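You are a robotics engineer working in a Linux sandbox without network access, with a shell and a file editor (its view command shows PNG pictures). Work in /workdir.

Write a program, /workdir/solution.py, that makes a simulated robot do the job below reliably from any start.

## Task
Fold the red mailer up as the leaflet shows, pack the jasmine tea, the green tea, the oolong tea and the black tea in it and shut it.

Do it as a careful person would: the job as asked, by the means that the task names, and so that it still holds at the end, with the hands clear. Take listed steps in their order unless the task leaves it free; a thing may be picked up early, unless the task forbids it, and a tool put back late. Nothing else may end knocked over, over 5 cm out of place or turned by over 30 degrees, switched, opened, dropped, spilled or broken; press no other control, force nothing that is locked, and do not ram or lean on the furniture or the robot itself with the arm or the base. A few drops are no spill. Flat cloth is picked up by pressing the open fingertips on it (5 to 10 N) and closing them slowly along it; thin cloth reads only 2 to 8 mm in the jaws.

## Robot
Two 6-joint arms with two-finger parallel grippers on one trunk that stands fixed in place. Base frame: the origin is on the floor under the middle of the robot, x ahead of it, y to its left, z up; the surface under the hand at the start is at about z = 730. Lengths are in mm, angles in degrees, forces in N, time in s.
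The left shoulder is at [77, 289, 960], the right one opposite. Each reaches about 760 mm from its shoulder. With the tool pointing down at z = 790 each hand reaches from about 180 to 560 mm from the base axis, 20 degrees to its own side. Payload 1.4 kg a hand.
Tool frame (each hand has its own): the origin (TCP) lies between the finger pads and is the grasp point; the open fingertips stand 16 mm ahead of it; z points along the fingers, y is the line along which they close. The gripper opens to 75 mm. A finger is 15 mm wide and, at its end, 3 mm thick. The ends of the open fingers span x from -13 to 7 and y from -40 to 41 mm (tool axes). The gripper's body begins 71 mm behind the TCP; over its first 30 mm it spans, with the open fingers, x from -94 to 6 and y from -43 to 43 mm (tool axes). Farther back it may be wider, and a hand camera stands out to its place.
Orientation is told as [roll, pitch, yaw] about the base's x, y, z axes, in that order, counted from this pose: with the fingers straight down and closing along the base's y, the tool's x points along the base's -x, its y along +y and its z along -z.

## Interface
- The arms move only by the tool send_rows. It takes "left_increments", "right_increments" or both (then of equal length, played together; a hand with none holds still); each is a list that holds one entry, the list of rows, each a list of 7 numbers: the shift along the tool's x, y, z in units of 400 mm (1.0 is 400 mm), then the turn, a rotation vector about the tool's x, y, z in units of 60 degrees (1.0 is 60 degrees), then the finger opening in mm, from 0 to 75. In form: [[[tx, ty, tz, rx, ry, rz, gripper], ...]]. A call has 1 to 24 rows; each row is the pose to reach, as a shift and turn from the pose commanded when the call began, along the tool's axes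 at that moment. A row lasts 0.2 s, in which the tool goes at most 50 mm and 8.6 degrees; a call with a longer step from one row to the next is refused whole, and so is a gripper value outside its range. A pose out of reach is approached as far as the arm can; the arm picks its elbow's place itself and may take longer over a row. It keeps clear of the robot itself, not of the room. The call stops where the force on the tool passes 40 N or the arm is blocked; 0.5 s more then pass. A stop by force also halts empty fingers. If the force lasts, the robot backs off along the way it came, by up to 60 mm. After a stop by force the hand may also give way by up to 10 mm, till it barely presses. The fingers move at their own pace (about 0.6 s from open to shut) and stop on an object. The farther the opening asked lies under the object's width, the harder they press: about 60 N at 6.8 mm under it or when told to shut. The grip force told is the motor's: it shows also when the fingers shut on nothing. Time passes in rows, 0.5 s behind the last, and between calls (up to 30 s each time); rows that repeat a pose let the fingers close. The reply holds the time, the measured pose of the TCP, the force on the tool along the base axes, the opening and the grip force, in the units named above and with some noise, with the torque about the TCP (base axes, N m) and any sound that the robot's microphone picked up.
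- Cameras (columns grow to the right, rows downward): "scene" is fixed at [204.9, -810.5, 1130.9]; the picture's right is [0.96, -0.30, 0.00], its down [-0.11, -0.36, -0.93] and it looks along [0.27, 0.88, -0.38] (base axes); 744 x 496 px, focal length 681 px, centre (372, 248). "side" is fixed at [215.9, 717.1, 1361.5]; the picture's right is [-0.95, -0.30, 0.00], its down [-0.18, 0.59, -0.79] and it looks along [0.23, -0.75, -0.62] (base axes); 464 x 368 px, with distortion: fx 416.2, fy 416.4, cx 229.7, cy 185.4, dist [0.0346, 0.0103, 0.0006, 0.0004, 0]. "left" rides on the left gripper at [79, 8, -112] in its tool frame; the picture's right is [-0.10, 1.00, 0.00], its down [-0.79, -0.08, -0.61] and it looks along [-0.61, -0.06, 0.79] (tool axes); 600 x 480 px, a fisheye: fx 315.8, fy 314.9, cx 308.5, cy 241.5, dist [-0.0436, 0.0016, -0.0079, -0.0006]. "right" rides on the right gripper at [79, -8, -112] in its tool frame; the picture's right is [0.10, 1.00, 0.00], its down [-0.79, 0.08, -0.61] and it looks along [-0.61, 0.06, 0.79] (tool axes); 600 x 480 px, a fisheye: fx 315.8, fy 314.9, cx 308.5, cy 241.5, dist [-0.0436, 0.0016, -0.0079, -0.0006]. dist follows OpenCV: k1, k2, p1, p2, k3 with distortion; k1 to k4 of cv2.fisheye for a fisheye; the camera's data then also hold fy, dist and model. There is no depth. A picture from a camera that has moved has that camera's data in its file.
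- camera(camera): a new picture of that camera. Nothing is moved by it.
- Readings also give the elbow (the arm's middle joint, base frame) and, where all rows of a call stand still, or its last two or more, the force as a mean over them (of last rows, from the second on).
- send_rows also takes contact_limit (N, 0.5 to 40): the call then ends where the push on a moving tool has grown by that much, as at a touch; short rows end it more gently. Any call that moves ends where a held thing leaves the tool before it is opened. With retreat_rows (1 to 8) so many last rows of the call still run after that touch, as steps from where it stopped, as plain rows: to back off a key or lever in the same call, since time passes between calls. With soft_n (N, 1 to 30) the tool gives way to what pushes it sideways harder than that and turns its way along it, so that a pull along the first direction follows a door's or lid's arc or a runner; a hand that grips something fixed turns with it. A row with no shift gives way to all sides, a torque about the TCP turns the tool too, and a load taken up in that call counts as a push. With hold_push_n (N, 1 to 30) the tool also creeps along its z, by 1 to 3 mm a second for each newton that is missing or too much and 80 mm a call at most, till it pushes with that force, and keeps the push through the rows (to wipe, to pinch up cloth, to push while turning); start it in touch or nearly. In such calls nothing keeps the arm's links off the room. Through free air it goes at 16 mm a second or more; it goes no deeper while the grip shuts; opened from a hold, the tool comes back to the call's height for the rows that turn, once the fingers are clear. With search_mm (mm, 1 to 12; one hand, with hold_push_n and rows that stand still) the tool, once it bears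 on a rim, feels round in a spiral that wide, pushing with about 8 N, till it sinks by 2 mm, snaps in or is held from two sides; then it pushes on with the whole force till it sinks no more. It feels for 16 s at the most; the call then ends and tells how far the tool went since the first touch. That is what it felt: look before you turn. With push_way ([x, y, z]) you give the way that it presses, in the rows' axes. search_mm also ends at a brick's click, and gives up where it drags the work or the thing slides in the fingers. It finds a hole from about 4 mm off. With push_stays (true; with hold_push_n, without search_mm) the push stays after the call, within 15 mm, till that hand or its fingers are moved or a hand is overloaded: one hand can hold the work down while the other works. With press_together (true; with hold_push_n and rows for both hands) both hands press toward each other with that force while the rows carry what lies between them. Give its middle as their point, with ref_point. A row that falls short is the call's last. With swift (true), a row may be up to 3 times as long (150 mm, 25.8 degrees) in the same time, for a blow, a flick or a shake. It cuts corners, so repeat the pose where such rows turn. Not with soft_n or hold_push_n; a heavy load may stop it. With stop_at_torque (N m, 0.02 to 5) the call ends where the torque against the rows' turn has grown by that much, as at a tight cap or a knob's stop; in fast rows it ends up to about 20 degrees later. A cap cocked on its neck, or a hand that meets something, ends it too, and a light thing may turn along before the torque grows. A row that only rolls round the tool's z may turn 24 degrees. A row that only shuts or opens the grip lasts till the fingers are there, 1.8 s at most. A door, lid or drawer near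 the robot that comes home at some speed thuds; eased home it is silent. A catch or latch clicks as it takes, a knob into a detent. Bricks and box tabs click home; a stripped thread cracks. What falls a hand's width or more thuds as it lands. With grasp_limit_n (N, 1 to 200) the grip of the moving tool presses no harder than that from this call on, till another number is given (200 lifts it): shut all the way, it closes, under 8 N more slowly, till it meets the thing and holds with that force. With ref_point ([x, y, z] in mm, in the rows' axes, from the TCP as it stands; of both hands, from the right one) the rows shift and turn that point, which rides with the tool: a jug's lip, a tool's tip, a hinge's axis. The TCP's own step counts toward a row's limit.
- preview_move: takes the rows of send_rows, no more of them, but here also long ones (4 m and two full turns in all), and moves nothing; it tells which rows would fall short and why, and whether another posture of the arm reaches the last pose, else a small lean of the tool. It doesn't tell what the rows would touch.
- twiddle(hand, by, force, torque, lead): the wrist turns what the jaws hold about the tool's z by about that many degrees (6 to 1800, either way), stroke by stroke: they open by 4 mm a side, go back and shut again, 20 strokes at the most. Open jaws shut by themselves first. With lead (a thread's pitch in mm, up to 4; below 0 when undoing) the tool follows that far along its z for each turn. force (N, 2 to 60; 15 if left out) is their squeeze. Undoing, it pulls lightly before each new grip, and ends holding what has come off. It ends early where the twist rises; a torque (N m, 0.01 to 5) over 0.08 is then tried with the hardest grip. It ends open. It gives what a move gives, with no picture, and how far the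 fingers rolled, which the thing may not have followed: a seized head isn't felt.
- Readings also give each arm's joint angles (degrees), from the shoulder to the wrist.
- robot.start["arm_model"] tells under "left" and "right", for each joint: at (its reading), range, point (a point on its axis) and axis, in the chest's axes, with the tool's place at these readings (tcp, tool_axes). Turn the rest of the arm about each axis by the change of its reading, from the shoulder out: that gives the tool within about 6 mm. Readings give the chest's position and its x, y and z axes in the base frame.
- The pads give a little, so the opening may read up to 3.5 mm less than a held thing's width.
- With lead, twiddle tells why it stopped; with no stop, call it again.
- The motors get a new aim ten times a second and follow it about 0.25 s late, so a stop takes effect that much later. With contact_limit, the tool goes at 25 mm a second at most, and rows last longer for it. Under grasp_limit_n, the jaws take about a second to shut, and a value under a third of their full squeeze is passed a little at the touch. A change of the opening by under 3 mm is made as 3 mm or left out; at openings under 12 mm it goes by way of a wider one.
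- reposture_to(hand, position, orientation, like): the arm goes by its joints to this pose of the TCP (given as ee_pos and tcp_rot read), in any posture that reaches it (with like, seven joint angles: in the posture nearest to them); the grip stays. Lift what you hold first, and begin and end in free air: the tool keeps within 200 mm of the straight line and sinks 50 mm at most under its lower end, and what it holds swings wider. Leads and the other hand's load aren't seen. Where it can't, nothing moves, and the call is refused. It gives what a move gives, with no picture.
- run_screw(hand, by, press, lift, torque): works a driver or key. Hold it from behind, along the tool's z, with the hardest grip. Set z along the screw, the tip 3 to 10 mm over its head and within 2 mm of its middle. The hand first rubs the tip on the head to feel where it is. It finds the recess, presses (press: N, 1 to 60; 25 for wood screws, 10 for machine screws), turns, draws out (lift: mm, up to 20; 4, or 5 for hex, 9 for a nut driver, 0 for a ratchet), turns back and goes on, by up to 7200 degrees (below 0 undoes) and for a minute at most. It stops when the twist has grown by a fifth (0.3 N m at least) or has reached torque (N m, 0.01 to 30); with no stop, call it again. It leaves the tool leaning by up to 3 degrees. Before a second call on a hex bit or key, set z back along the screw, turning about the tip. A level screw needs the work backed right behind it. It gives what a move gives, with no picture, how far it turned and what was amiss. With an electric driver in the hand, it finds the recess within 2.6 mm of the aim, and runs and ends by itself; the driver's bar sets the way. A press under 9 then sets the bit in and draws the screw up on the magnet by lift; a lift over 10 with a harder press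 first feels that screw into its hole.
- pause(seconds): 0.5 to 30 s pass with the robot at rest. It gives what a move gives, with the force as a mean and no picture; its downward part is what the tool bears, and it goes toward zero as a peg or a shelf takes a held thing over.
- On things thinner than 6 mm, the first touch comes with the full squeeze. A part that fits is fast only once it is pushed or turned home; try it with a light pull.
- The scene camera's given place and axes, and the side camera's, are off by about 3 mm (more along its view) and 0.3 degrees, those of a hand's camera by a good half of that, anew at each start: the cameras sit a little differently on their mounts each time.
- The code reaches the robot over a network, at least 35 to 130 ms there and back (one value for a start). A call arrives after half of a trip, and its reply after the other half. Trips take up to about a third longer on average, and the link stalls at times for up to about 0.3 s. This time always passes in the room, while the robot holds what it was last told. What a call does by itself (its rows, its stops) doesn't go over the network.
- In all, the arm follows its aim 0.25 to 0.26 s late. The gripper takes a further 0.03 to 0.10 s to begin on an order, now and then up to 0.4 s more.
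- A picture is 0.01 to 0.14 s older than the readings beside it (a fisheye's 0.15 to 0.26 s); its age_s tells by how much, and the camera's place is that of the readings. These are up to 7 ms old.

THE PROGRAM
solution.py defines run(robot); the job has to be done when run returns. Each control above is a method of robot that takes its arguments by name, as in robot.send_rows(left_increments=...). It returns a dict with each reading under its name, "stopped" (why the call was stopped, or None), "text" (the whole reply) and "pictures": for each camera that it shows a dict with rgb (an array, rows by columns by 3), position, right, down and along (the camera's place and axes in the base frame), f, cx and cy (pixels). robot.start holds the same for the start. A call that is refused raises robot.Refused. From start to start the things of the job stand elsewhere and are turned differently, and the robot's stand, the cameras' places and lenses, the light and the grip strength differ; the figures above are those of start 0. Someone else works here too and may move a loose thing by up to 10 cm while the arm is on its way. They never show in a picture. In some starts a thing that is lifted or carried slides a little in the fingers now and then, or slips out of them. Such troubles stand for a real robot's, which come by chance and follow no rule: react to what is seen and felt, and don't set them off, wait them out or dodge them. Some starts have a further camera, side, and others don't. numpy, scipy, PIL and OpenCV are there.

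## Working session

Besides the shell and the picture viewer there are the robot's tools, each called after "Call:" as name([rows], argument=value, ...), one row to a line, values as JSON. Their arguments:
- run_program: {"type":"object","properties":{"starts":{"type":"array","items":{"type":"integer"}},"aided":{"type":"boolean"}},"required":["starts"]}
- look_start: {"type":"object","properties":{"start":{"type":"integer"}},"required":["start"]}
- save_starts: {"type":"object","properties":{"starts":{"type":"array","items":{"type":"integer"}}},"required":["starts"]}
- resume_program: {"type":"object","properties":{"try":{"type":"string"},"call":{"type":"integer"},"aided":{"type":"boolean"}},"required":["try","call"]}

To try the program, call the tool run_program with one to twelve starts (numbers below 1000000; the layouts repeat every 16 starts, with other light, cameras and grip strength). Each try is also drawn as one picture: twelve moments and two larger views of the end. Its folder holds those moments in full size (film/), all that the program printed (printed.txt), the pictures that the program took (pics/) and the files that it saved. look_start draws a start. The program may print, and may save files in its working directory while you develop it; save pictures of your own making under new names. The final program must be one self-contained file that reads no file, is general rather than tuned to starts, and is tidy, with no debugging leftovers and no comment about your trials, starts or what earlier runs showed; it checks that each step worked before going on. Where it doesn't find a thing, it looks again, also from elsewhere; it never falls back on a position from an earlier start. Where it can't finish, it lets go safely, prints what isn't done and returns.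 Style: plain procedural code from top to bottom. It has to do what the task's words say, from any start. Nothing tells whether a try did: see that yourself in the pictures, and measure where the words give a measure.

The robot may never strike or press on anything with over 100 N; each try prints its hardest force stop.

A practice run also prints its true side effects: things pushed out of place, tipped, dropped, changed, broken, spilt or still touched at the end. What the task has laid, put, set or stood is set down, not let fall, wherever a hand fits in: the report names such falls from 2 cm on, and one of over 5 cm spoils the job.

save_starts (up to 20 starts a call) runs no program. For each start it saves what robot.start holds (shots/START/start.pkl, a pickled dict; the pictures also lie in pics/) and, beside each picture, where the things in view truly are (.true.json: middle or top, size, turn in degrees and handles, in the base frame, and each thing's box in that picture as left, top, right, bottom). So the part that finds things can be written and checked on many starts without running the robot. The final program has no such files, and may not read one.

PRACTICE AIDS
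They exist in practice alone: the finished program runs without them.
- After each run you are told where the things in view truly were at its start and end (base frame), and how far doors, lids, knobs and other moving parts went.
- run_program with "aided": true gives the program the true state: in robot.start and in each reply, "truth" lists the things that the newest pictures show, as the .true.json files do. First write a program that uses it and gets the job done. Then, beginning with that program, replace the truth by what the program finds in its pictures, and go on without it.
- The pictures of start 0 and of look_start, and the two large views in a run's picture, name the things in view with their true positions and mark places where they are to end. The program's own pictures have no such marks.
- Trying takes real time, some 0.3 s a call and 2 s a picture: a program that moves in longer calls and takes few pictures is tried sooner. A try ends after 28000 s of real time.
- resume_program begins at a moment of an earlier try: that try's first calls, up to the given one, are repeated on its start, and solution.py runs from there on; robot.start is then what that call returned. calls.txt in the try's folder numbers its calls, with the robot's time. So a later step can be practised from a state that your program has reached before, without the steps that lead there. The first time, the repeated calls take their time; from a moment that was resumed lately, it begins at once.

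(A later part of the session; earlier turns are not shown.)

```bash
cd /workdir; cat src/e_job.py; cat src/b_model.py
```

```text
# ---------------------------------------------------------------- basic moves

def bend(name):
    return s.angles.get(name, 0)


def aimed(h, azimuth, tilt, spin):
    """An attitude given for the left hand, mirrored for the right."""
    return pointing(SIDE[h] * azimuth, tilt, SIDE[h] * spin)


def park(h):
    travel(h, rigid([330, SIDE[h] * 230, 1010], turn(Y, -25) @ turn(X, -SIDE[h] * 10) @ DOWN))


def grip(h, force):
    """Shut the jaws with that force, wait till they stand still, and tell their opening."""
    go(h, s.arm[h].aim, gap=[0], hold=2, grasp_limit_n=force)
    for _ in range(5):
        before = opening(h)
        call('pause', seconds=.5)
        if before - opening(h) < .5:
            break
    return opening(h)


def estimate(views, box, angles, unsure, loose):
    """The mailer's place and creases that fit the views: sought near box and, if that fits badly, far and wide."""
    fits = []
    for span in (0, 120):
        place, bent = scan_mailer(views, box, angles, {n: unsure.get(n, 3) for n in loose}, span)
        fine = {n: min(unsure.get(n, 5), 5) for n in loose if n in unsure or bent[n] != angles.get(n, 0)}
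        fits.append(fit_mailer(views, place, bent, (4, 4, 2), fine, (1, .3), (8, 6, 4, 3)))
        if fits[-1].quality > .72:
            break
    return max(fits, key=lambda fit: fit.quality - .05 * (fit is not fits[0]))


def loose_creases():
    fast = {f'{h} {n}' for h in s.latched for n in ('outer', 'inner', 'front ear', 'back ear')} | {'left top', 'right top'}
    fast |= {n for a in s.arm.values() if a.holds and a.holds[0] in PANELS for n in lineage(a.holds[0]) if 'inner' in n or 'outer' in n}
    return [n for n in NAMES[1:] if n not in fast and (len(s.latched) < 2 or n not in ('front', 'back'))]


def survey(hands, unsure=None, views=()):
    """Look, and bring the mailer's place and its creases up to date; unsure tells by how much a crease may be off."""
    fit = estimate([*views, *map(snap, (*s.fixed, *hands))], s.box, s.angles, unsure or {}, loose_creases())
    if fit.quality < .4:
        raise Trouble('the mailer does not look as it should')
    fit.moved = max(np.divide(apart(s.box, fit.box), (12, 5))) > 1
    s.box, s.angles = fit.box, fit.angles
    for h, a in s.arm.items():
        if a.holds and a.holds[0] in PANELS and apart(s.box @ carried(a.holds[0], s.angles) @ a.holds[1], a.aim)[0] > 18:
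            raise Trouble(f'the mailer has slid in the {h} hand')
    return fit


def approach(h, pose, gap, unsure=None):
    """Travel to a pose given in the mailer's frame, and look from there whether the mailer is still where it was."""
    for _ in range(3):
        travel(h, s.box @ pose, gap, hold=3)
        if not survey([h], unsure).moved:
            return
    raise Trouble('the mailer does not keep its place')


def local(M):
    return inv(s.box) @ M


def require(name, least):
    if bend(name) < least:
        raise Trouble(f'the crease of the {name} stands at only {bend(name):.0f} degrees')


def lever_pose(foot, inward, rot, roll, gap, up=0):
    """The hand with its inner fingertip on foot, rolled about that tip so that the outer finger rises."""
    side = np.sign((rot @ DOWN)[:, 1] @ inward)
    return at(np.array([*foot[:2], 2 + up]), turn(np.cross(Z, inward), roll) @ rot, (5, side * gap / 2, 16))


def wrench(h, name, foot, width, rot, rolls):
    """Crease a flat flap with one hand: a fingertip pins the card at foot and the other finger lifts the flap's edge.
    Where that finger slips over the edge, it is dipped lower at the next stroke."""
    inward = -np.array([*PANELS[name][2], 0.])
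    side = np.sign((rot @ DOWN)[:, 1] @ inward)
    foot, shift, dip, strokes = np.array([*foot, 0.]), np.zeros(3), -1.8, list(rolls)

    def pose(roll, gap, up=0):
        return lever_pose(foot + shift, inward, rot, roll, gap, up)

    approach(h, local(pose(-10, 72, 55)), 72)
    go(h, pose(0, 72, 25), hold=2)
    while strokes and dip > -7:
        for _ in range(3):
            go(h, pose(dip, 72, -1), step=8, gap=[72])
            go(h, pose(dip, 72), force=-Z * 10.3 / max(norm(rot[:2, 2]), .515), lever=(2, side * 28, 16), hold=2)
            miss = (tip(h, (5, side * 36, 16)) - foot) * [1, 1, 0]
            if abs(miss @ inward) < 3 and norm(miss) < 9:
                break
            shift -= miss * .8
            go(h, pose(0, 72, 6), force=[np.zeros(3)])
        go(h, pose(dip, width), gap=[0], lever=(2, side * 28, 16), hold=0, grasp_limit_n=8)
        call('pause', seconds=1)
        roll = 0
        for wanted in (strokes[0] / 2, strokes[0]):
            gap = opening(h)
            if gap > .55 * width:
                roll = wanted
                go(h, pose(roll, gap), lever=(5, side * gap / 2, 16), hold=0)
        trace('top', h, (5, side * (opening(h) / 2 + 1), 16))
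        go(h, pose(roll, 72, 3), gap=[72], force=np.zeros(3), hold=2)
        strokes, dip = (strokes[1:], dip) if roll else (strokes, dip - 1.5)
        shift -= miss * .8
        go(h, pose(0, 72, 6), hold=0)
    go(h, pose(-10, 72, 55), hold=2)
    s.angles[name] = .6 * rolls[-1]
    survey([h], {name: 15})
    require(name, .5 * rolls[-1])


def sprung(most):
    """Where a crease comes to rest after it has been bent that far."""
    return max(0, .58 * (most - 15))


def arc(name, along, radius, keys, point=TIP):
    """Tool poses that lead a point of the tool along a panel's outer face as it turns; keys are (angle, attitude)."""
    _, p, d, _ = PANELS[name]
    spot = np.array([*p, -1.]) + np.array([*d, 0]) * radius + np.abs([d[1], d[0], 0]) * along
    poses, forces = [], []
    for (a, A), (b, B) in zip(keys, keys[1:]):
        count = int(max(abs(b - a) / 11, np.degrees(norm(rotvec(A.T @ B))) / 6)) + 1
        for t in np.arange(len(poses) > 0, count + 1) / count:
            angle = a + (b - a) * t
            C = carried(name, {**s.angles, name: angle})
            spring = max(0, angle - max(bend(name), sprung(max(k for k, _ in keys) if b < a else angle)))
            poses.append(at(apply(C, spot), A @ unrotvec(rotvec(A.T @ B) * t), point))
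            forces.append(s.box[:3, :3] @ C[:3, 2] * CREASE[name.split()[-1]] * (spring + min(spring, 15)) / radius)
    return poses, forces


def push(h, poses, forces, point=TIP, hold=0):
    """Lead a point of the tool along poses with these forces, while a hand that holds the mailer braces against them."""
    plans, other = {h: plan(h, poses, forces=forces, lever=point, hold=hold)}, s.arm[OTHER[h]]
    if other.holds:
        pushes = [(apply(M, point), force * [1, 1, 0]) for M, force in zip(poses, forces)]
        plans[OTHER[h]] = plan(OTHER[h], [other.aim] * len(poses), hold=hold, against=pushes)
    play(plans)


def lead(h, poses, forces, point=TIP):
    """Push along poses, and every few rows shift the path by what the finger has lagged. Tells the last shift."""
    shift = np.zeros(3)
    for rows in np.array_split(np.arange(len(poses)), (len(poses) + 2) // 3) + [[-1]]:
        push(h, [rigid(shift) @ poses[i] for i in rows], [forces[i] for i in rows], point, hold=1)
        lag = apply(poses[rows[-1]], point) - apply(tool(h), point)
        shift += .8 * lag
        shift *= min(1, 20 / norm(shift))
    return shift


def overfold(h, name, along, radius, keys, point=TIP):
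    """Push a panel over with a fingertip, far enough for its crease to stay upright, and let it come back."""
    poses, forces = arc(name, along, radius, keys, point)
    top = int(np.argmax(norm(forces, axis=1))) + 1
    shift = lead(h, poses[:top], forces[:top], point)
    trace('over', h, point)
    push(h, [rigid(shift * k) @ M for k, M in zip(np.linspace(.7, 0, len(poses) - top), poses[top:])], forces[top:], point)
    s.angles[name] = max(bend(name), sprung(max(k for k, _ in keys)))


def sweep(h, name, along, radius, table):
    """Bring the shut fingers behind a flap from its free edge and overfold it; the table holds (angle, *attitude)."""
    angles, attitudes = zip(*[(row[0], aimed(h, *row[1:])) for row in table])
    start = max(angles[0], min(bend(name), 80) - 20)
    k = max(1, np.searchsorted(angles[:np.argmax(angles)], start + 1))
    first = between(rigid(0, attitudes[k - 1]), rigid(0, attitudes[k]), (start - angles[k - 1]) / (angles[k] - angles[k - 1]))
    keys = [(start, first[:3, :3]), *zip(angles[k:], attitudes[k:])]
    travel(h, backed(arc(name, along, 62, keys)[0][0], 10, 10), 0)
    go(h, *(arc(name, along, r, keys)[0][0] for r in (62, radius)), step=12)
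    overfold(h, name, along, radius, keys)
    go(h, backed(s.arm[h].aim, 55, 10), force=np.zeros(3), hold=2)


def fold(h, name, along, radius, table, enough):
    """Sweep a flap over till its crease is seen to stay at enough degrees."""
    parent = PANELS[name][0]
    for _ in range(3):
        if bend(name) < enough:
            sweep(h, name, along, radius, table)
            if 'ear' in name and bend(name) > 70 and not s.latched:
                s.angles[parent] -= 12
            survey([h], {name: 10, parent: 8 if 'ear' in name else 4})
    require(name, enough - 6)


def mixed(first, last, t):
    return {n: first.get(n, 0) * (1 - t) + last.get(n, first.get(n, 0)) * t for n in {**first, **last}}


def clear_of_table(M, gap, height=8):
    """The tool pose M, lifted so far that the open hand keeps that height above the table."""
    balls = hand_balls(gap)
    return backed(M, up=max(0, s.table + height - (apply(M, balls[:, :3])[:, 2] - balls[:, 3]).min()))


def take(h, name, G, angles=None, way=None, gap=30, force=40, unsure=None):
    """Bring the open jaws round a panel, along the fingers or from the given way, and grip it with its creases at angles."""
    def poses():
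        M = s.box @ carried(name, {**s.angles, **(angles or {})}) @ G
        inside = clear_of_table(M, gap)
        return M, inside, backed(inside, 40) if way is None else rigid(s.box[:3, :3] @ way) @ inside

    approach(h, local(backed(poses()[2], up=15)), gap, unsure)
    M, inside, outside = poses()
    go(h, backed(outside, up=3), inside, step=10, hold=2)
    grip(h, force)
    go(h, M, hold=1)
    trace('took', h)
    if not .7 < opening(h) < 12:
        raise Trouble(f'the {h} hand has missed the {name}')
    s.angles.update(angles or {})
    s.arm[h].holds = name, G


def held_path(h, angles, box, count):
    name, G = s.arm[h].holds
    return [between(s.box, box, t) @ carried(name, mixed(s.angles, angles, t)) @ G for t in np.arange(1, count + 1) / count]


def swing(hands, angles, box=None, hold=1, down=0):
    """Bend creases to these angles, and slide the mailer to box, by the panels that the hands hold."""
    box = s.box if box is None else box
    count = int(max(sum(abs(v - bend(n)) for n, v in angles.items()) / 7, *np.divide(apart(s.box, box), (20, 4)))) + 1
    play({h: plan(h, held_path(h, angles, box, count), forces=[-Z * down], hold=hold, lever=(0, 0, 0)) for h in hands})
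    s.box = box
    s.angles.update(angles)
    trace('swung', hands[0])


def anchor(h, force=9):
    """Press the side that the hand holds down on the table."""
    go(h, s.arm[h].aim, force=-Z * force, lever=(2, 0, 42), hold=2)


def regrip(h, G, force):
    """Loosen the jaws, turn them on the panel to the grasp G and grip again."""
    name = s.arm[h].holds[0]
    s.arm[h].holds = None
    go(h, s.arm[h].aim, gap=[14], hold=0)
    B = s.box @ carried(name, s.angles) @ G
    shift = rigid(TIP)
    follow(h, [between(s.arm[h].aim @ shift, B @ shift, t) @ inv(shift) for t in np.arange(1, 9) / 8])
    if grip(h, force) < .7:
        raise Trouble(f'the {h} hand has lost the {name}')
    s.arm[h].holds = name, G


def let_go(h, gap=30, back=45, up=10):
    """Stop pushing, open the jaws and draw them back."""
    a = s.arm[h]
    a.holds = None
    if a.force.any():
        go(h, a.aim, force=np.zeros(3), hold=1)
    go(h, a.aim, gap=[gap], hold=0)
    go(h, backed(a.aim, back, up), step=15, hold=1)


def trace(*what):
    pass

# ---------------------------------------------------------------- the mailer
# Its frame has the origin under the middle of the floor, x toward the lid and z up.
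# A panel is (parent, point of its crease, direction away from the crease, outline when flat).

def mailer_panels():
    def whole(half):
        return half + [(u, -v) for u, v in half[::-1]]

    panels = {
        'floor': (None, None, None, whole([(-56, 92), (56, 92)])),
        'front': ('floor', (-56, 0), (-1, 0), whole([(-56, 90), (-114.5, 90), (-114.5, 10), (-111.5, 7), (-104.5, 2)])),
        'back': ('floor', (56, 0), (1, 0), whole([(56, 90), (114.7, 90)])),
        'lid': ('back', (114.7, 0), (1, 0), whole([(114.7, 83.3), (224, 83.3)])),
        'tuck': ('lid', (224, 0), (1, 0), whole([(224, 78.5), (258, 78.5), (265, 77), (272, 72.5), (276, 66), (277.5, 58)]))}
    ear = [(59, 89), (112.5, 89), (111, 116), (97, 141.3), (62, 141.3), (59, 138)]
    wing = [(118.5, 82), (120, 93), (125, 103), (135, 114), (148, 123.5), (163, 132.5), (202.5, 132.5), (218.5, 84), (218.5, 82)]
    for side, g in SIDE.items():
        for name, parent, crease, outline in (
                ('front ear', 'front', 89, [(-u, v) for u, v in ear]),
                ('back ear', 'back', 89, ear),
                ('outer', 'floor', 92, [(-57, 92), (57, 92), (57, 150.5), (-57, 150.5)]),
                ('top', side + ' outer', 150.5, [(-55, 150.5), (55, 150.5), (55, 156.3), (-55, 156.3)]),
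                ('inner', side + ' top', 156.3, [(-53.5, 156.3), (53.5, 156.3), (50.7, 213.3), (-50.7, 213.3)]),
                ('wing', 'lid', 82, wing)):
            panels[f'{side} {name}'] = (parent, (0, g * crease), (0, g), [(u, g * v) for u, v in outline])
    return panels


def flat_maps():
    """Maps of the flat blank, a pixel to the mm: which panel lies there, and how far each panel is."""
    label = np.full((900, 900), 255, np.uint8)
    far = []
    for k, panel in enumerate(PANELS.values()):
        mask = np.zeros((900, 900), np.uint8)
        cv2.fillPoly(mask, [np.int32((np.array(panel[3])[:, ::-1] + 450) * 16)], 1, shift=4)
        label[mask > 0] = k
        far.append(cv2.distanceTransform(1 - mask, cv2.DIST_L2, 5))
    return label, np.array(far)


def rim_points():
    """Points round every panel: panel number, place, outward normal, and whether the card is cut there."""
    out = []
    for k, panel in enumerate(PANELS.values()):
        A = np.array(panel[3], float)
        B = np.roll(A, -1, 0)
        sense = np.sign((A[:, 0] * B[:, 1] - A[:, 1] * B[:, 0]).sum())
        for a, b in zip(A, B):
            count = int(norm(b - a) / 5)
            n = np.array([b[1] - a[1], a[0] - b[0]]) * sense / norm(b - a)
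            for t in (np.arange(count) + .5) / max(count, 1):
                p = a + (b - a) * t
                out.append([k, *p, 1, *n, 0, LABEL[tuple(np.int32(p + n * 1.4 + 450.5))] in (255, k)])
    out = np.array(out)
    return out[:, 0].astype(int), out[:, 1:4], out[:, 4:7], out[:, 7] > 0


PANELS = mailer_panels()
NAMES = list(PANELS)
LABEL, FAR = flat_maps()
RIM_PANEL, RIM_POINT, RIM_NORMAL, RIM_CUT = rim_points()
CREASE = dict(front=1.8, tuck=1.7, ear=.52, wing=1.05)  # N mm to the degree
TEA = np.array([46., 70, 20])
# Colours as tint() gives them, counted from the table's: mean and spread.
TABLE_TINT = (0, 0, -.1), (.028, .04, .3)
TEA_TINT = {'jasmine tea': ((-.08, .115, .17), (.055, .06, .3)), 'green tea': ((-.5, -.22, -.2), (.18, .22, .7)),
            'oolong tea': ((-.46, .62, -.4), (.18, .2, .7)), 'black tea': ((.04, -.05, -1.3), (.2, .22, .3))}


def folded(angles):
    """For each panel the transform from the flat blank to where these crease angles put it."""
    out = {}
    for name, (parent, p, d, _) in PANELS.items():
        out[name] = out[parent] if parent else np.eye(4)
        if parent and angles.get(name):
            rot, p = turn([d[1], -d[0], 0], angles[name]), np.array([*p, 1.])
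            out[name] = out[parent] @ rigid(p - rot @ p, rot)
    return np.array(list(out.values()))


def lineage(name):
    """A panel and those between it and the floor."""
    return [name, *lineage(PANELS[name][0])] if name else []


def carried(name, angles):
    return folded(angles)[NAMES.index(name)]


def card_distance(points, folds):
    """Distance from each point (mailer frame) to each panel."""
    q = (points[None] - folds[:, None, :3, 3]) @ folds[:, :3, :3]
    i = np.clip(q[..., :2] + 450.5, 0, 899).astype(int)
    return np.hypot(FAR[np.arange(len(folds))[:, None], i[..., 0], i[..., 1]], q[..., 2] - 1) - 1
```

```bash
cd /workdir; cat src/c_arm.py; cat src/a_math.py
```

```text
# ---------------------------------------------------------------- the arms

JOINTS = [0, 1, 3, 4, 5, 6]
STIFFNESS = np.array([80, 80, 80, 10, 10, 10.])
PLAY = np.radians([.18, 0, 0, 0, .13, .1])
SAG = np.radians([0, 0, .1, .3, .1, 0])
FINGER = np.array([(5.5, 14.5), (-1.5, 14.5), (5, 5), (-10, 5), (4, -5), (-8, -5), (-18, -5), (3, -15), (-12, -15), (-26, -15),
                   (2, -27), (-18, -27), (-38, -27), (0, -39), (-25, -39), (-55, -39), (-2, -51), (-25, -51), (-50, -51),
                   (-75, -48), (-95, -51)])
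PALM = np.array([(x, y, -76, 16) for x in (-80, -56, -32, -8) for y in (-30, 0, 30)] + [(-72, 0, -98, 18)]
                + [(-44, 0, z, 31) for z in (-100, -125, -150)] + [(15, 0, -122, 8), (45, 0, -122, 8), (85, 0, -120, 22)])


def read_chain(start, h):
    m = start['arm_model'][h]
    chest = rigid(np.round(start['chest position']), square(np.array(start['chest axes']).T))
    axes = np.array(m['axis'])[JOINTS] @ chest[:3, :3].T
    return SimpleNamespace(zero=np.radians(m['at'])[JOINTS], points=apply(chest, m['point'])[JOINTS],
                           axes=axes / norm(axes, axis=1)[:, None],
                           tool=chest @ rigid(m['tcp'], square(np.array(m['tool_axes']).T)))


def corrected(chain, offsets, base):
    return SimpleNamespace(zero=chain.zero - offsets, points=apply(base, chain.points),
                           axes=chain.axes @ base[:3, :3].T, tool=base @ chain.tool)


def forward(chain, q):
    """Tool pose, and the places and directions of the joint axes."""
    rot, shift, points, axes = np.eye(3), np.zeros(3), [], []
    for axis, point, angle in zip(chain.axes, chain.points, q - chain.zero):
        axes.append(rot @ axis)
        points.append(rot @ point + shift)
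        step = rotm(axis, angle)
        shift = shift + rot @ (point - step @ point)
        rot = rot @ step
    return rigid(shift, rot) @ chain.tool, np.array(points), np.array(axes)


def jacobian(chain, q):
    M, points, axes = forward(chain, q)
    return M, np.vstack([np.cross(axes, M[:3, 3] - points).T, axes.T])


def inverse(chain, M, q):
    """Joint angles near q for the tool pose M; None where there are none."""
    weight = np.array([1, 1, 1, 200, 200, 200.])
    for _ in range(30):
        F, J = jacobian(chain, q)
        e = np.r_[M[:3, 3] - F[:3, 3], rotvec(M[:3, :3] @ F[:3, :3].T)] * weight
        if np.abs(e).max() < .02:
            return q
        J = J * weight[:, None]
        d = np.linalg.solve(J.T @ J + np.eye(6) * 4, J.T @ e)
        q = q + d * min(1, .4 / np.abs(d).max())
    return None


def gravity(chain, q):
    """Torque (N m) of the arm's weight about each joint."""
    M, P, axes = forward(chain, q)
    centres = np.array([(P[1] + P[2]) / 2, (P[2] + P[3]) / 2, P[4], M[:3] @ [-35, 0, -110, 1]])
    masses = np.array([1.2, 1, .8, 1]) * (np.arange(6)[:, None] <= [1, 2, 3, 5])
    return -np.cross(axes, masses @ centres - masses.sum(1)[:, None] * P)[:, 2] / 102


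def spare(a, q):
    """Degrees left to the nearest joint limit."""
    return -99 if q is None else np.degrees(np.minimum(q - a.range[:, 0], a.range[:, 1] - q)).min()


def posture(h, M):
    """Joint angles for the true tool pose M, in the arm's usual posture."""
    a = s.arm[h]
    wrist = M[:3] @ [-44, 0, -150, 1] - a.read.points[0]
    q = np.radians([0, 35, 95, 45, 90, 0])
    q[0] = -np.arctan2(wrist[1], wrist[0])
    F, _, axes = forward(a.true, q)
    q[5] = np.clip(rotvec(M[:3, :3] @ F[:3, :3].T) @ axes[5], -2, 2)
    return inverse(a.true, M, q)


def within_limits(h, q):
    """Joint angles that keep the fingertips where q has them, with the wrist turned back from its limits."""
    a = s.arm[h]
    if spare(a, q) < -12:
        raise Trouble(f'the {h} hand cannot take that pose')
    goal, kept = apply(forward(a.true, q)[0], TIP), np.clip(q, *(a.range + np.radians([4.5, -4.5])).T)
    for _ in range(4 * (kept != q).any()):
        M, points, axes = forward(a.true, kept)
        kept[:3] += np.linalg.solve(np.cross(axes[:3], apply(M, TIP) - points[:3]).T, goal - apply(M, TIP))
    return kept


def hand_balls(gap):
    """Balls (x, y, z, radius) that fill the gripper and its camera, in the tool frame."""
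    r = np.minimum((3 + (14.5 - FINGER[:, 1]) * .28) / 2, np.interp(FINGER[:, 0], [-95, -50], [6, 11]))
    rails = [(x, g * max(54 - gap / 2, 30), -78, 8) for x in (-6, -82) for g in (-1, 1)]
    return np.vstack([np.c_[FINGER[:, 0], g * (gap / 2 + r), FINGER[:, 1], r] for g in (-1, 1)] + [PALM, rails])


def arm_balls(chain, q, gap):
    M, P, axes = forward(chain, q)
    hand = hand_balls(gap)
    out = axes[4] * np.sign(axes[4] @ (P[4] - P[5]))
    links = [(*(P[4] + out * k), 31) for k in (-35, -5, 20)] + [(*((P[3] + P[4]) / 2), 35)]
    links += [(*(P[3] + (P[2] - P[3]) * k), 42) for k in np.linspace(0, 1, 6)]
    return np.vstack([np.c_[apply(M, hand[:, :3]), hand[:, 3]], links])


def balls_now(h):
    a = s.arm[h]
    return arm_balls(a.true, a.q, a.gap)


def upper_arm(h):
    points = forward(s.arm[h].true, s.arm[h].q)[1]
    return np.c_[np.linspace(points[1], points[2], 8), np.full(8, 42)]


def ball_gap(A, B):
    return (norm(A[:, None, :3] - B[None, :, :3], axis=2) - A[:, None, 3] - B[None, :, 3]).min()


def room(balls, other, folds):
    """Distances from an arm to the other arm, the robot's stand, the leaflet, the table, the mailer and the teas."""
    p, r = balls[:, :3], balls[:, 3]
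    height = p[:, 2] - s.table
    out = {'arm': ball_gap(balls, other) - 10,
           'stand': (np.hypot(np.maximum(p[:, 0] - 170, 0), np.maximum(p[:, 2] - 850, 0)) - r).min(),
           'leaflet': (s.far + .4 * height - p[:, 0] - r).min(),
           'table': (height - r).min(),
           'mailer': (card_distance(apply(inv(s.box), p), folds) - r).min()}
    for name, place in s.teas.items():
        out[name] = (norm(np.maximum(np.abs(apply(inv(place), p) - [0, 0, 10]) - TEA / 2, 0), axis=1) - r).min()
    return out


def ease(h, poses, gap=40, but=None):
    """How well an arm takes these poses: the least of the degrees to a joint's limit and the mm to anything in the way."""
    a, q, least = s.arm[h], None, 99
    beyond = max(0, s.teas[but][0, 3] + 60 - s.far) if but else 0
    for M in poses:
        q = posture(h, M) if q is None else inverse(a.true, M, q)
        if spare(a, q) < 0:
            return -99
        gaps = room(arm_balls(a.true, q, gap), np.zeros((1, 4)), np.eye(4)[None])
        least = min(least, spare(a, q), np.degrees(q[2]) - 38, gaps['stand'], gaps['leaflet'] + beyond,
                    *(gaps[name] + 9 for name in s.teas if name != but))
    return least


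# ---------------------------------------------------------------- talking to the robot

def reading(reply, h):
    rot = Rotation.from_euler('xyz', reply[h + '_tcp_rot'], degrees=True).as_matrix()
    return rigid(reply[h + '_ee_pos'], rot @ DOWN)


def camera_pose(picture):
    return rigid(picture['position'], square(np.stack([picture[k] for k in ('right', 'down', 'along')], 1)))


def note(reply):
    """Keep the reply, and where the joints truly stand, with their play and sag."""
    s.reply = reply
    s.heard += reply['text'].lower().count('click')
    for h, a in s.arm.items():
        rough = np.radians(reply[h + '_joint angles'])[JOINTS]
        q = inverse(a.read, reading(reply, h), rough)
        q = rough if q is None else q
        a.play = np.clip(a.play - (q - a.motors), -PLAY, PLAY)
        a.motors = q
        a.q = q + a.play + SAG * gravity(a.read, q)


def call(name, **arguments):
    try:
        reply = getattr(s.robot, name)(**arguments)
    except s.robot.Refused as refusal:
        raise Trouble(f'{name} was refused: {refusal}')
    if name != 'camera':
        note(reply)
    return reply


def tool(h):
    return forward(s.arm[h].true, s.arm[h].q)[0]


def tip(h, point=TIP):
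    """Where a point of the tool is, in the mailer's frame."""
    return apply(inv(s.box) @ tool(h), point)


def opening(h):
    return s.reply[h + '_finger_gap']


def rest(h):
    """Drop the push of a hand and make its commanded pose known again."""
    a, M = s.arm[h], reading(s.reply, h)
    call('reposture_to', hand=h, position=M[:3, 3].tolist(),
         orientation=Rotation.from_matrix(M[:3, :3] @ DOWN).as_euler('xyz', degrees=True).tolist())
    a.command, a.aim, a.aim_q, a.force, a.way = M, tool(h), a.q, np.zeros(3), np.zeros(6)


def begin(robot):
    start = robot.start
    s.robot, s.arm, s.heard, s.table, s.angles, s.teas, s.sightings = robot, {}, 0, 730., {}, {}, []
    s.far, s.calibrated, s.curled, s.latched, s.packed, s.missed = 650, False, set(), set(), [], []
    s.fixed = {c: camera_pose(p) for c, p in start['pictures'].items() if c not in HANDS}
    for h in HANDS:
        chain, mount = read_chain(start, h), inv(reading(start, h)) @ camera_pose(start['pictures'][h])
        s.arm[h] = SimpleNamespace(read=chain, true=chain, range=np.radians(start['arm_model'][h]['range'])[JOINTS],
                                   motors=np.radians(start[h + '_joint angles'])[JOINTS], play=np.zeros(6),
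                                   gap=start[h + '_finger_gap'], lever=TIP, holds=None, told_mount=mount, mount=mount)
    note(start)
    for h in HANDS:
        rest(h)


def send(plans, **options):
    """Turn planned joint angles into rows and send them. The robot's stop for a thing that has left the jaws is passed
    over where they are not meant to hold anything, and so is its stop for a blocked arm at the end of a wanted press."""
    poses = [{h: (forward(s.arm[h].read, row.told)[0], row.gap) for h, row in zip(plans, rows)} for rows in zip(*plans.values())]
    pressing = any(rows[-1].force.any() for rows in plans.values())
    while poses:
        rows, last = [], {h: s.arm[h].command for h in plans}
        for i, pose in enumerate(poses):
            parts = int(max(max(np.divide(apart(last[h], pose[h][0]), (48, 8.3))) for h in plans)) + 1
            rows += [(i + (k + 1) // parts, {h: (between(last[h], M, (k + 1) / parts), gap) for h, (M, gap) in pose.items()})
                     for k in range(parts)]
            last = {h: pose[h][0] for h in plans}
        rows, arguments = rows[:24], {}
        for h in plans:
            steps = [(inv(s.arm[h].command) @ row[h][0], row[h][1]) for _, row in rows]
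            arguments[h + '_increments'] = [[[*(D[:3, 3] / 400).tolist(), *(np.degrees(rotvec(D)) / 60).tolist(), float(np.clip(gap, 0, 75))]
                                             for D, gap in steps]]
        reply = call('send_rows', **arguments, **options)
        stop = re.search(r'stopped in row (\d+)', reply['text'])
        done, end = rows[min(int(stop[1]), len(rows)) - 1 if stop else -1]
        parted = 'left the tool' in reply['text'] and not any(s.arm[h].holds for h in plans)
        pressed = 'was blocked' in reply['text'] and pressing and end is rows[-1][1]
        for h in plans:
            s.arm[h].command, s.arm[h].gap = end[h][0], end[h][1]
        idle = {h: a.command for h, a in s.arm.items() if h not in plans and a.force.any() and reply['stopped']}
        for h, a in s.arm.items() if reply['stopped'] else ():
            a.command = reading(reply, h)
        if 'short by' in reply['text'] or reply['stopped'] and not parted and not pressed:
            raise Trouble(f"the move ended early: {reply['stopped'] or 'out of reach'}")
        for h, M in idle.items():
            a = s.arm[h]
            send({h: [SimpleNamespace(told=inverse(a.read, M, a.motors), gap=a.gap, force=a.force)]})
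        poses = poses[min(done, len(poses) - 1) if parted else done:]


def plan(h, path, gaps=None, forces=None, hold=1, lever=None, against=None):
    """Commands that lead the tool through true poses. They run ahead by the joints' friction, by the forces wanted at
    the tool's point lever, and by what it takes to withstand the pushes (place, force) listed in against."""
    a = s.arm[h]
    count = len(path)
    lever = a.lever if lever is None else lever

    def per_row(value, now):
        value = np.array(now if value is None else value, float)
        if value.ndim == np.ndim(now):
            value = np.linspace(now, value, count + 1)[1:]
        return list(value) + [value[-1]] * (count + hold - len(value))

    q, rows = a.aim_q, []
    since, way = q if a.force.any() else a.q, a.way
    for i, (M, gap, force) in enumerate(zip(list(path) + [path[-1]] * hold, per_row(gaps, a.gap), per_row(forces, a.force))):
        q = within_limits(h, inverse(a.true, M, q))
        moving = np.abs(q - since) > np.radians(.12)
        way = np.where(moving, np.sign(q - since), way * (.6 if i < count else 1))
        since = np.where(moving, q, since)
        load = gravity(a.true, q)
        friction = np.radians([.4, .35, .3, .9, .95, 1] + np.abs(load) * [0, .1, .11, .25, 1, 0])
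        wrench = np.r_[force, np.cross(M[:3, :3] @ lever, force)]
        if against:
            place, push = against[min(i, count - 1)]
            wrench -= np.r_[push, np.cross(place - M[:3, 3], push)]
        told = q - SAG * load + way * (friction + PLAY) + jacobian(a.true, q)[1].T @ wrench / 1000 / STIFFNESS
        told = np.clip(told, *(a.range + np.radians([1.3, -1.3])).T)
        rows.append(SimpleNamespace(aim=M, q=q, told=told, gap=gap, force=force, lever=lever, way=way))
    return rows


def play(plans, **options):
    """Run the plans of one hand or of both."""
    for i in range(len(next(iter(plans.values())))):
        true, told = [], []
        for h, a in s.arm.items():
            row = plans[h][i] if h in plans else SimpleNamespace(q=a.q, told=a.motors, gap=a.gap)
            true.append(arm_balls(a.true, row.q, row.gap))
            told.append(arm_balls(a.read, row.told, row.gap))
        if min(ball_gap(*true), ball_gap(*told) + 15) < 3:
            raise Trouble('the hands would meet')
    send(plans, **options)
    for h, rows in plans.items():
        a, end = s.arm[h], rows[-1]
        a.aim, a.aim_q, a.force, a.lever, a.way = end.aim, end.q, end.force, end.lever, end.way
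    for h, a in s.arm.items():
        if a.holds and opening(h) < .7:
            raise Trouble(f'the {h} hand has lost the {a.holds[0]}')


def follow(h, path, gaps=None, forces=None, hold=1, lever=None, **options):
    play({h: plan(h, path, gaps, forces, hold, lever)}, **options)


def go(h, *poses, step=30, gap=None, force=None, hold=1, **options):
    """Straight moves through the poses, at most step mm to a row."""
    path, A = [], s.arm[h].aim
    for B in poses:
        count = int(max(np.divide(apart(A, B), (step, 6)))) + 1
        path += [between(A, B, (i + 1) / count) for i in range(count)]
        A = B
    follow(h, path, gap, force, hold, **options)


def backed(M, back=0, up=0):
    """The tool pose M drawn back along the fingers and lifted."""
    return rigid([0, 0, up]) @ M @ rigid([0, 0, -back])


def travel(h, M, gap=None, hold=2):
    """A free move to M by way of the joints, round whatever is known to be in the way."""
    a = s.arm[h]
    gap = a.gap if gap is None else gap
    first, last = a.aim_q, within_limits(h, posture(h, M))
    if norm(first - last) < .01 and gap == a.gap:
        return
    if tool(OTHER[h])[2, 3] > s.table + 240 and ball_gap(arm_balls(a.true, last, gap), balls_now(OTHER[h])) < 60:
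        travel(OTHER[h], rigid([290, -SIDE[h] * 430, 1010], turn(Y, -25) @ DOWN))
    other, folds = balls_now(OTHER[h]), folded(s.angles)

    def free(q):
        balls = arm_balls(a.true, q, max(gap, a.gap, 46 * bool(a.holds)))
        if a.holds:
            corners = apply(forward(a.true, q)[0] @ inv(a.holds[1]), [(x, y, 10) for x in (-13, 13) for y in (-25, 0, 25)])
            balls = np.vstack([balls, np.c_[corners, np.full(6, 12)]])
        return np.array(list(room(balls, other, folds).values()))

    def leg(p, q, step):
        count = int(max(np.divide(apart(forward(a.true, p)[0], forward(a.true, q)[0]), (step, step / 6)).max(),
                        np.degrees(np.abs(q - p).max()) * 6 / step)) + 1
        return list(np.linspace(p, q, count + 1)[1:])

    ends = [(forward(a.true, q)[0], free(q)) for q in (first, last)]

    def passable(p, q):
        for k in leg(p, q, 18)[::-1]:
            here = forward(a.true, k)[0]
            need = np.minimum(20, np.min([gaps - 2 + .1 * apart(end, here)[0] for end, gaps in ends], 0))
            if (free(k) < need).any():
                return False
        return True

    def detours(end):
        poses = [backed(end, back, up) for back, up in ((0, 30), (40, 0), (20, 60), (80, 0), (50, 110), (120, 40), (0, 170))]
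        return [q for q in (posture(h, P) for P in poses) if spare(a, q) > 4]

    route = [first, last]
    if not passable(first, last):
        outs = [first] + [q for q in detours(ends[0][0]) if passable(first, q)]
        ins = [last] + [q for q in detours(ends[1][0]) if passable(q, last)]
        pairs = sorted(((p, q) for p in outs for q in ins), key=lambda pq: norm(pq[0] - first) + norm(pq[1] - last))
        route = next(([first, p, q, last] for p, q in pairs if passable(p, q)), None)
        for height in (900, 970):
            for y in (150, 300, 420):
                via = posture(h, rigid([360, SIDE[h] * y, height], turn(Y, -20) @ DOWN)) if route is None else None
                p = None if via is None else next((p for p in outs if passable(p, via)), None)
                q = None if p is None else next((q for q in ins if passable(via, q)), None)
                route = route if q is None else [first, p, via, q, last]
        if route is None:
            raise Trouble(f'no free way for the {h} hand')
    joints = [k for p, q in zip(route, route[1:]) if p is not q for k in leg(p, q, 40) + [q]]
    follow(h, [forward(a.true, q)[0] for q in joints], gap, np.zeros(3), hold)


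def attitude(h, yaw=0, pitch=0, lean=0):
    """Yaw turns the fingers' sloping side inward, pitch points them toward that side, lean points them inward."""
    return turn(Z, -SIDE[h] * yaw) @ turn(Y, -pitch) @ turn(X, -SIDE[h] * lean)


def at(p, rot, point=TIP, frame=None):
    """The tool pose that has the given point of the tool at p of the mailer's frame."""
    rot = rot @ DOWN
    return (s.box if frame is None else frame) @ rigid(np.array(p, float) - rot @ point, rot)


def pointing(azimuth, tilt, spin=0):
    """The fingers tilted from straight down toward an azimuth, after a spin about the vertical."""
    return turn(Z, azimuth) @ turn(Y, -tilt) @ turn(Z, spin - azimuth)


def grasp(name, along, reach, slant=0, toe=1):
    """The tool round a panel of the flat blank: the tips reach mm from its crease, the fingers slanted along the crease."""
    _, p, d, _ = PANELS[name]
    d = np.array([*d, 0.])
    e = np.abs(np.cross(Z, d))
    x, z = -toe * (e * cos(slant) + d * sin(slant)), e * sin(slant) - d * cos(slant)
    rot = np.stack([x, np.cross(z, x), z], 1)
    return rigid([*p, 1] + d * reach + e * along - rot @ TIP, rot)
import re
from contextlib import suppress
from itertools import product
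from types import SimpleNamespace

import cv2
import numpy as np
from scipy.optimize import least_squares
from scipy.spatial.transform import Rotation

L, R = 'left', 'right'
HANDS = (L, R)
SIDE = {L: 1, R: -1}
OTHER = {L: R, R: L}
X, Y, Z = np.eye(3)
DOWN = np.diag([-1., 1, -1])
TIP, THROAT = (2, 0, 16), (13, 0, -72)
inv, norm = np.linalg.inv, np.linalg.norm
s = SimpleNamespace()


class Trouble(Exception):
    """A move could not be made as planned."""


# ---------------------------------------------------------------- poses

def rotm(axis, angle):
    K = np.array([[0, -axis[2], axis[1]], [axis[2], 0, -axis[0]], [-axis[1], axis[0], 0]])
    return np.eye(3) + np.sin(angle) * K + (1 - np.cos(angle)) * K @ K


def turn(axis, degrees):
    return rotm(axis, np.radians(degrees))


def rotvec(M):
    v = np.array([M[2, 1] - M[1, 2], M[0, 2] - M[2, 0], M[1, 0] - M[0, 1]]) / 2
    n = norm(v)
    return v if n < 1e-9 else v / n * np.arctan2(n, (np.trace(M[:3, :3]) - 1) / 2)


def unrotvec(v):
    n = norm(v)
    return rotm(v / n, n) if n > 1e-12 else np.eye(3)


def rigid(p, rot=np.eye(3)):
    M = np.eye(4)
    M[:3, :3], M[:3, 3] = rot, p
    return M


def twist(x):
    return rigid(x[:3], unrotvec(x[3:]))


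def square(rot):
    U, _, V = np.linalg.svd(rot)
    return U @ V


def apply(M, points):
    return np.asarray(points, float) @ M[:3, :3].T + M[:3, 3]


def between(A, B, t):
    return rigid(A[:3, 3] + (B[:3, 3] - A[:3, 3]) * t, A[:3, :3] @ unrotvec(rotvec(A[:3, :3].T @ B[:3, :3]) * t))


def apart(A, B):
    return norm(A[:3, 3] - B[:3, 3]), np.degrees(norm(rotvec(A[:3, :3].T @ B[:3, :3])))


def on_table(x, y, heading):
    return rigid([x, y, s.table], turn(Z, heading))


def heading(M):
    return np.degrees(np.arctan2(M[1, 0], M[0, 0]))


def wrap(degrees, period=360):
    return (degrees + period / 2) % period - period / 2


def cos(degrees):
    return np.cos(np.radians(degrees))


def sin(degrees):
    return np.sin(np.radians(degrees))
```

```bash
cd /workdir; cat runs/115_start0/printed.txt | tail -30 | cut -c1-200; cat tmp/ed.py; cat build.py
```

```text
swung l [-17.7 136.4  77.8] g 1.7 37.3 F [0.0, 2.1, -4.5]  T 403 28 -12 2 ri=58 rfe=90 ro=1 lfe=89 lo=40 li=49 rbe=64
swung l [-13.8  88.9  92.8] g 1.7 37.0 F [-4.7, 6.5, 0.5]  T 406 28 -13  ri=58 rfe=90 lfe=89 lo=82 lt=-2 li=27 rbe=62
swung l [-12.7 132.8  75.7] g 1.7 37.3 F [4.1, -2.7, -0.1]  T 406 28 -14  ri=58 rfe=90 lfe=89 lo=45 li=51 rbe=62
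  sv 441 off [ 3. -2.] -0.6 moved 3 0 q 0.87 1s front 89/91? back 78/79? lo 39/39 li 51/52
(160, 59) l [ 32.7 160.4  55.2] g 47.6 0.0 F [4.0, 1.8, -4.7]  T 407 27 -14  ri=58 rfe=90 lo=40 li=57 rbe=61 lbe=86
(130, 68) l [ 34.5 131.1  66.2] g 47.6 0.0 F [3.0, 1.5, -4.2]  T 407 27 -14  ri=58 rfe=90 lo=50 lt=2 li=75 rbe=61 lbe=86 lw=12
(103, 68) l [ 33.7 104.6  66.2] g 50.7 0.1 F [4.2, 2.1, -4.6]  T 407 27 -14  ri=58 rfe=90 lo=60 lt=4 li=86 rbe=61 lbe=86 lw=12
(74, 62) l [36.5 79.2 61.7] g 50.7 0.2 F [2.1, 0.9, -1.1]  T 407 27 -15  ri=58 rfe=90 lfe=90 lo=88 lt=3 li=75 rbe=61 lbe=89 lw=12
swung r [  23.6 -104.9   34.2] g 1.7 36.9 F [-2.4, -2.2, 12.2]  T 407 27 -15  ri=58 rfe=90 lo=87 lt=3 li=77 rbe=61 lbe=89 lw=4
(73, 50) l [38.3 76.  52.9] g 44.8 0.4 F [-0.9, 1.6, -4.0]  T 407 27 -15  ri=58 rfe=90 lo=90 lt=4 li=96 rbe=61 lbe=90 lw=3
(74, 42) l [39.1 75.6 46.5] g 38.1 0.5 F [0.2, 0.7, -3.4]  T 408 27 -15  ri=58 rfe=90 lfe=90 lo=90 lt=6 li=112 rbe=61 lbe=90
(76.5, 36) l [38.9 77.3 41.9] g 31.4 1.0 F [-2.8, 3.1, 3.9]  T 408 27 -15  ri=58 rfe=90 lfe=90 lo=90 lt=8 li=125 rbe=61 lbe=90
(84.5, 31) l [39.2 84.7 38.8] g 15.7 7.9 F [-4.3, 3.5, 4.3]  T 408 26 -15  ri=58 rfe=89 lfe=90 lo=90 lt=20 li=138 rbe=61 lbe=90
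  off 454 left [-0.   5.7  3.4 14.6 -3.3  1.7] [0.5, -1.1, 18.5] []
  off 455 left [-1.   2.4  4.  16.7 -6.6  2.7] [-8.3, 0.4, 30.2] ['hold_push_n', 'push_way']
bore l [-39.3  85.2  52.5] g 24.1 1.4 F [-8.3, 0.4, 30.2]  T 411 26 -16  ri=58 rfe=89 lfe=90 lo=89 lt=86 li=82 rbe=60 lbe=90
saved 457
  ! 459 stopped in row 3 (left hand): the held thing left the tool; the commanded pose is now the measured one
[12, 12.3, 0.5, 7, 7.0, 60.1] 7.0 59.7
[12, 12.0, 0.3, 7, 7.6, 9.3] 7.6 8.4
[12, 11.8, 0.1, 7.5, 7.8, 2.3] 7.8 2.5
[12, 12.0, 0.5, 8, 8.1, 0.6] 8.1 1.0
[12, 12.0, 0.6, 7, 7.6, 8.5] 7.6 8.5
[10, 9.5, 0.4, 7, 7.3, 26.0] 7.3 24.7
[10, 10.4, 0.6, 7, 7.6, 5.6] 7.6 6.2
[11, 10.9, 0.2, 8, 12.0, 2.2] 12.3 0.6
[16, 16.2, 0.2, 8, 8.1, 1.6] 8.1 0.4
[12, 12.0, 0.2, 6, 7.6, 8.3] 7.6 8.1
[12, 11.8, 0.1, 8.5, 7.8, 2.5] 7.8 2.6
[12, 11.8, 0.7, 7.5, 7.0, 37.7] 12.0 0.5
FILES={k:'/workdir/src/'+v for k,v in dict(a='a_math.py',b='b_model.py',c='c_arm.py',d='d_see.py',e='e_job.py',f='f_steps.py',g='g_run.py').items()}
FILES['dev']='/workdir/dev.py'
def sub(a,b):
    hits=[(f,open(f).read()) for f in FILES.values()]; n=sum(t.count(a) for f,t in hits)
    assert n==1,(a,n)
    for f,t in hits:
        if a in t: open(f,'w').write(t.replace(a,b))
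def body(name,new):
    hits=[f for k,f in FILES.items() if k!='dev' and '\ndef %s('%name in open(f).read()]; assert len(hits)==1,name
    t=open(hits[0]).read(); i=t.index('\ndef %s('%name)+1; j=t.find('\n\n\n',i)
    new=new.strip('\n')
    if j<0: t=t[:i]+new+'\n' if new else t[:i].rstrip('\n')+'\n'
    else: t=t[:i]+new+t[j:] if new else t[:i]+t[j+3:]
    open(hits[0],'w').write(t)
import glob
src=''.join(open(f).read() for f in sorted(glob.glob('/workdir/src/[a-z]_*.py')))
open('/workdir/core.py','w').write(src)
```

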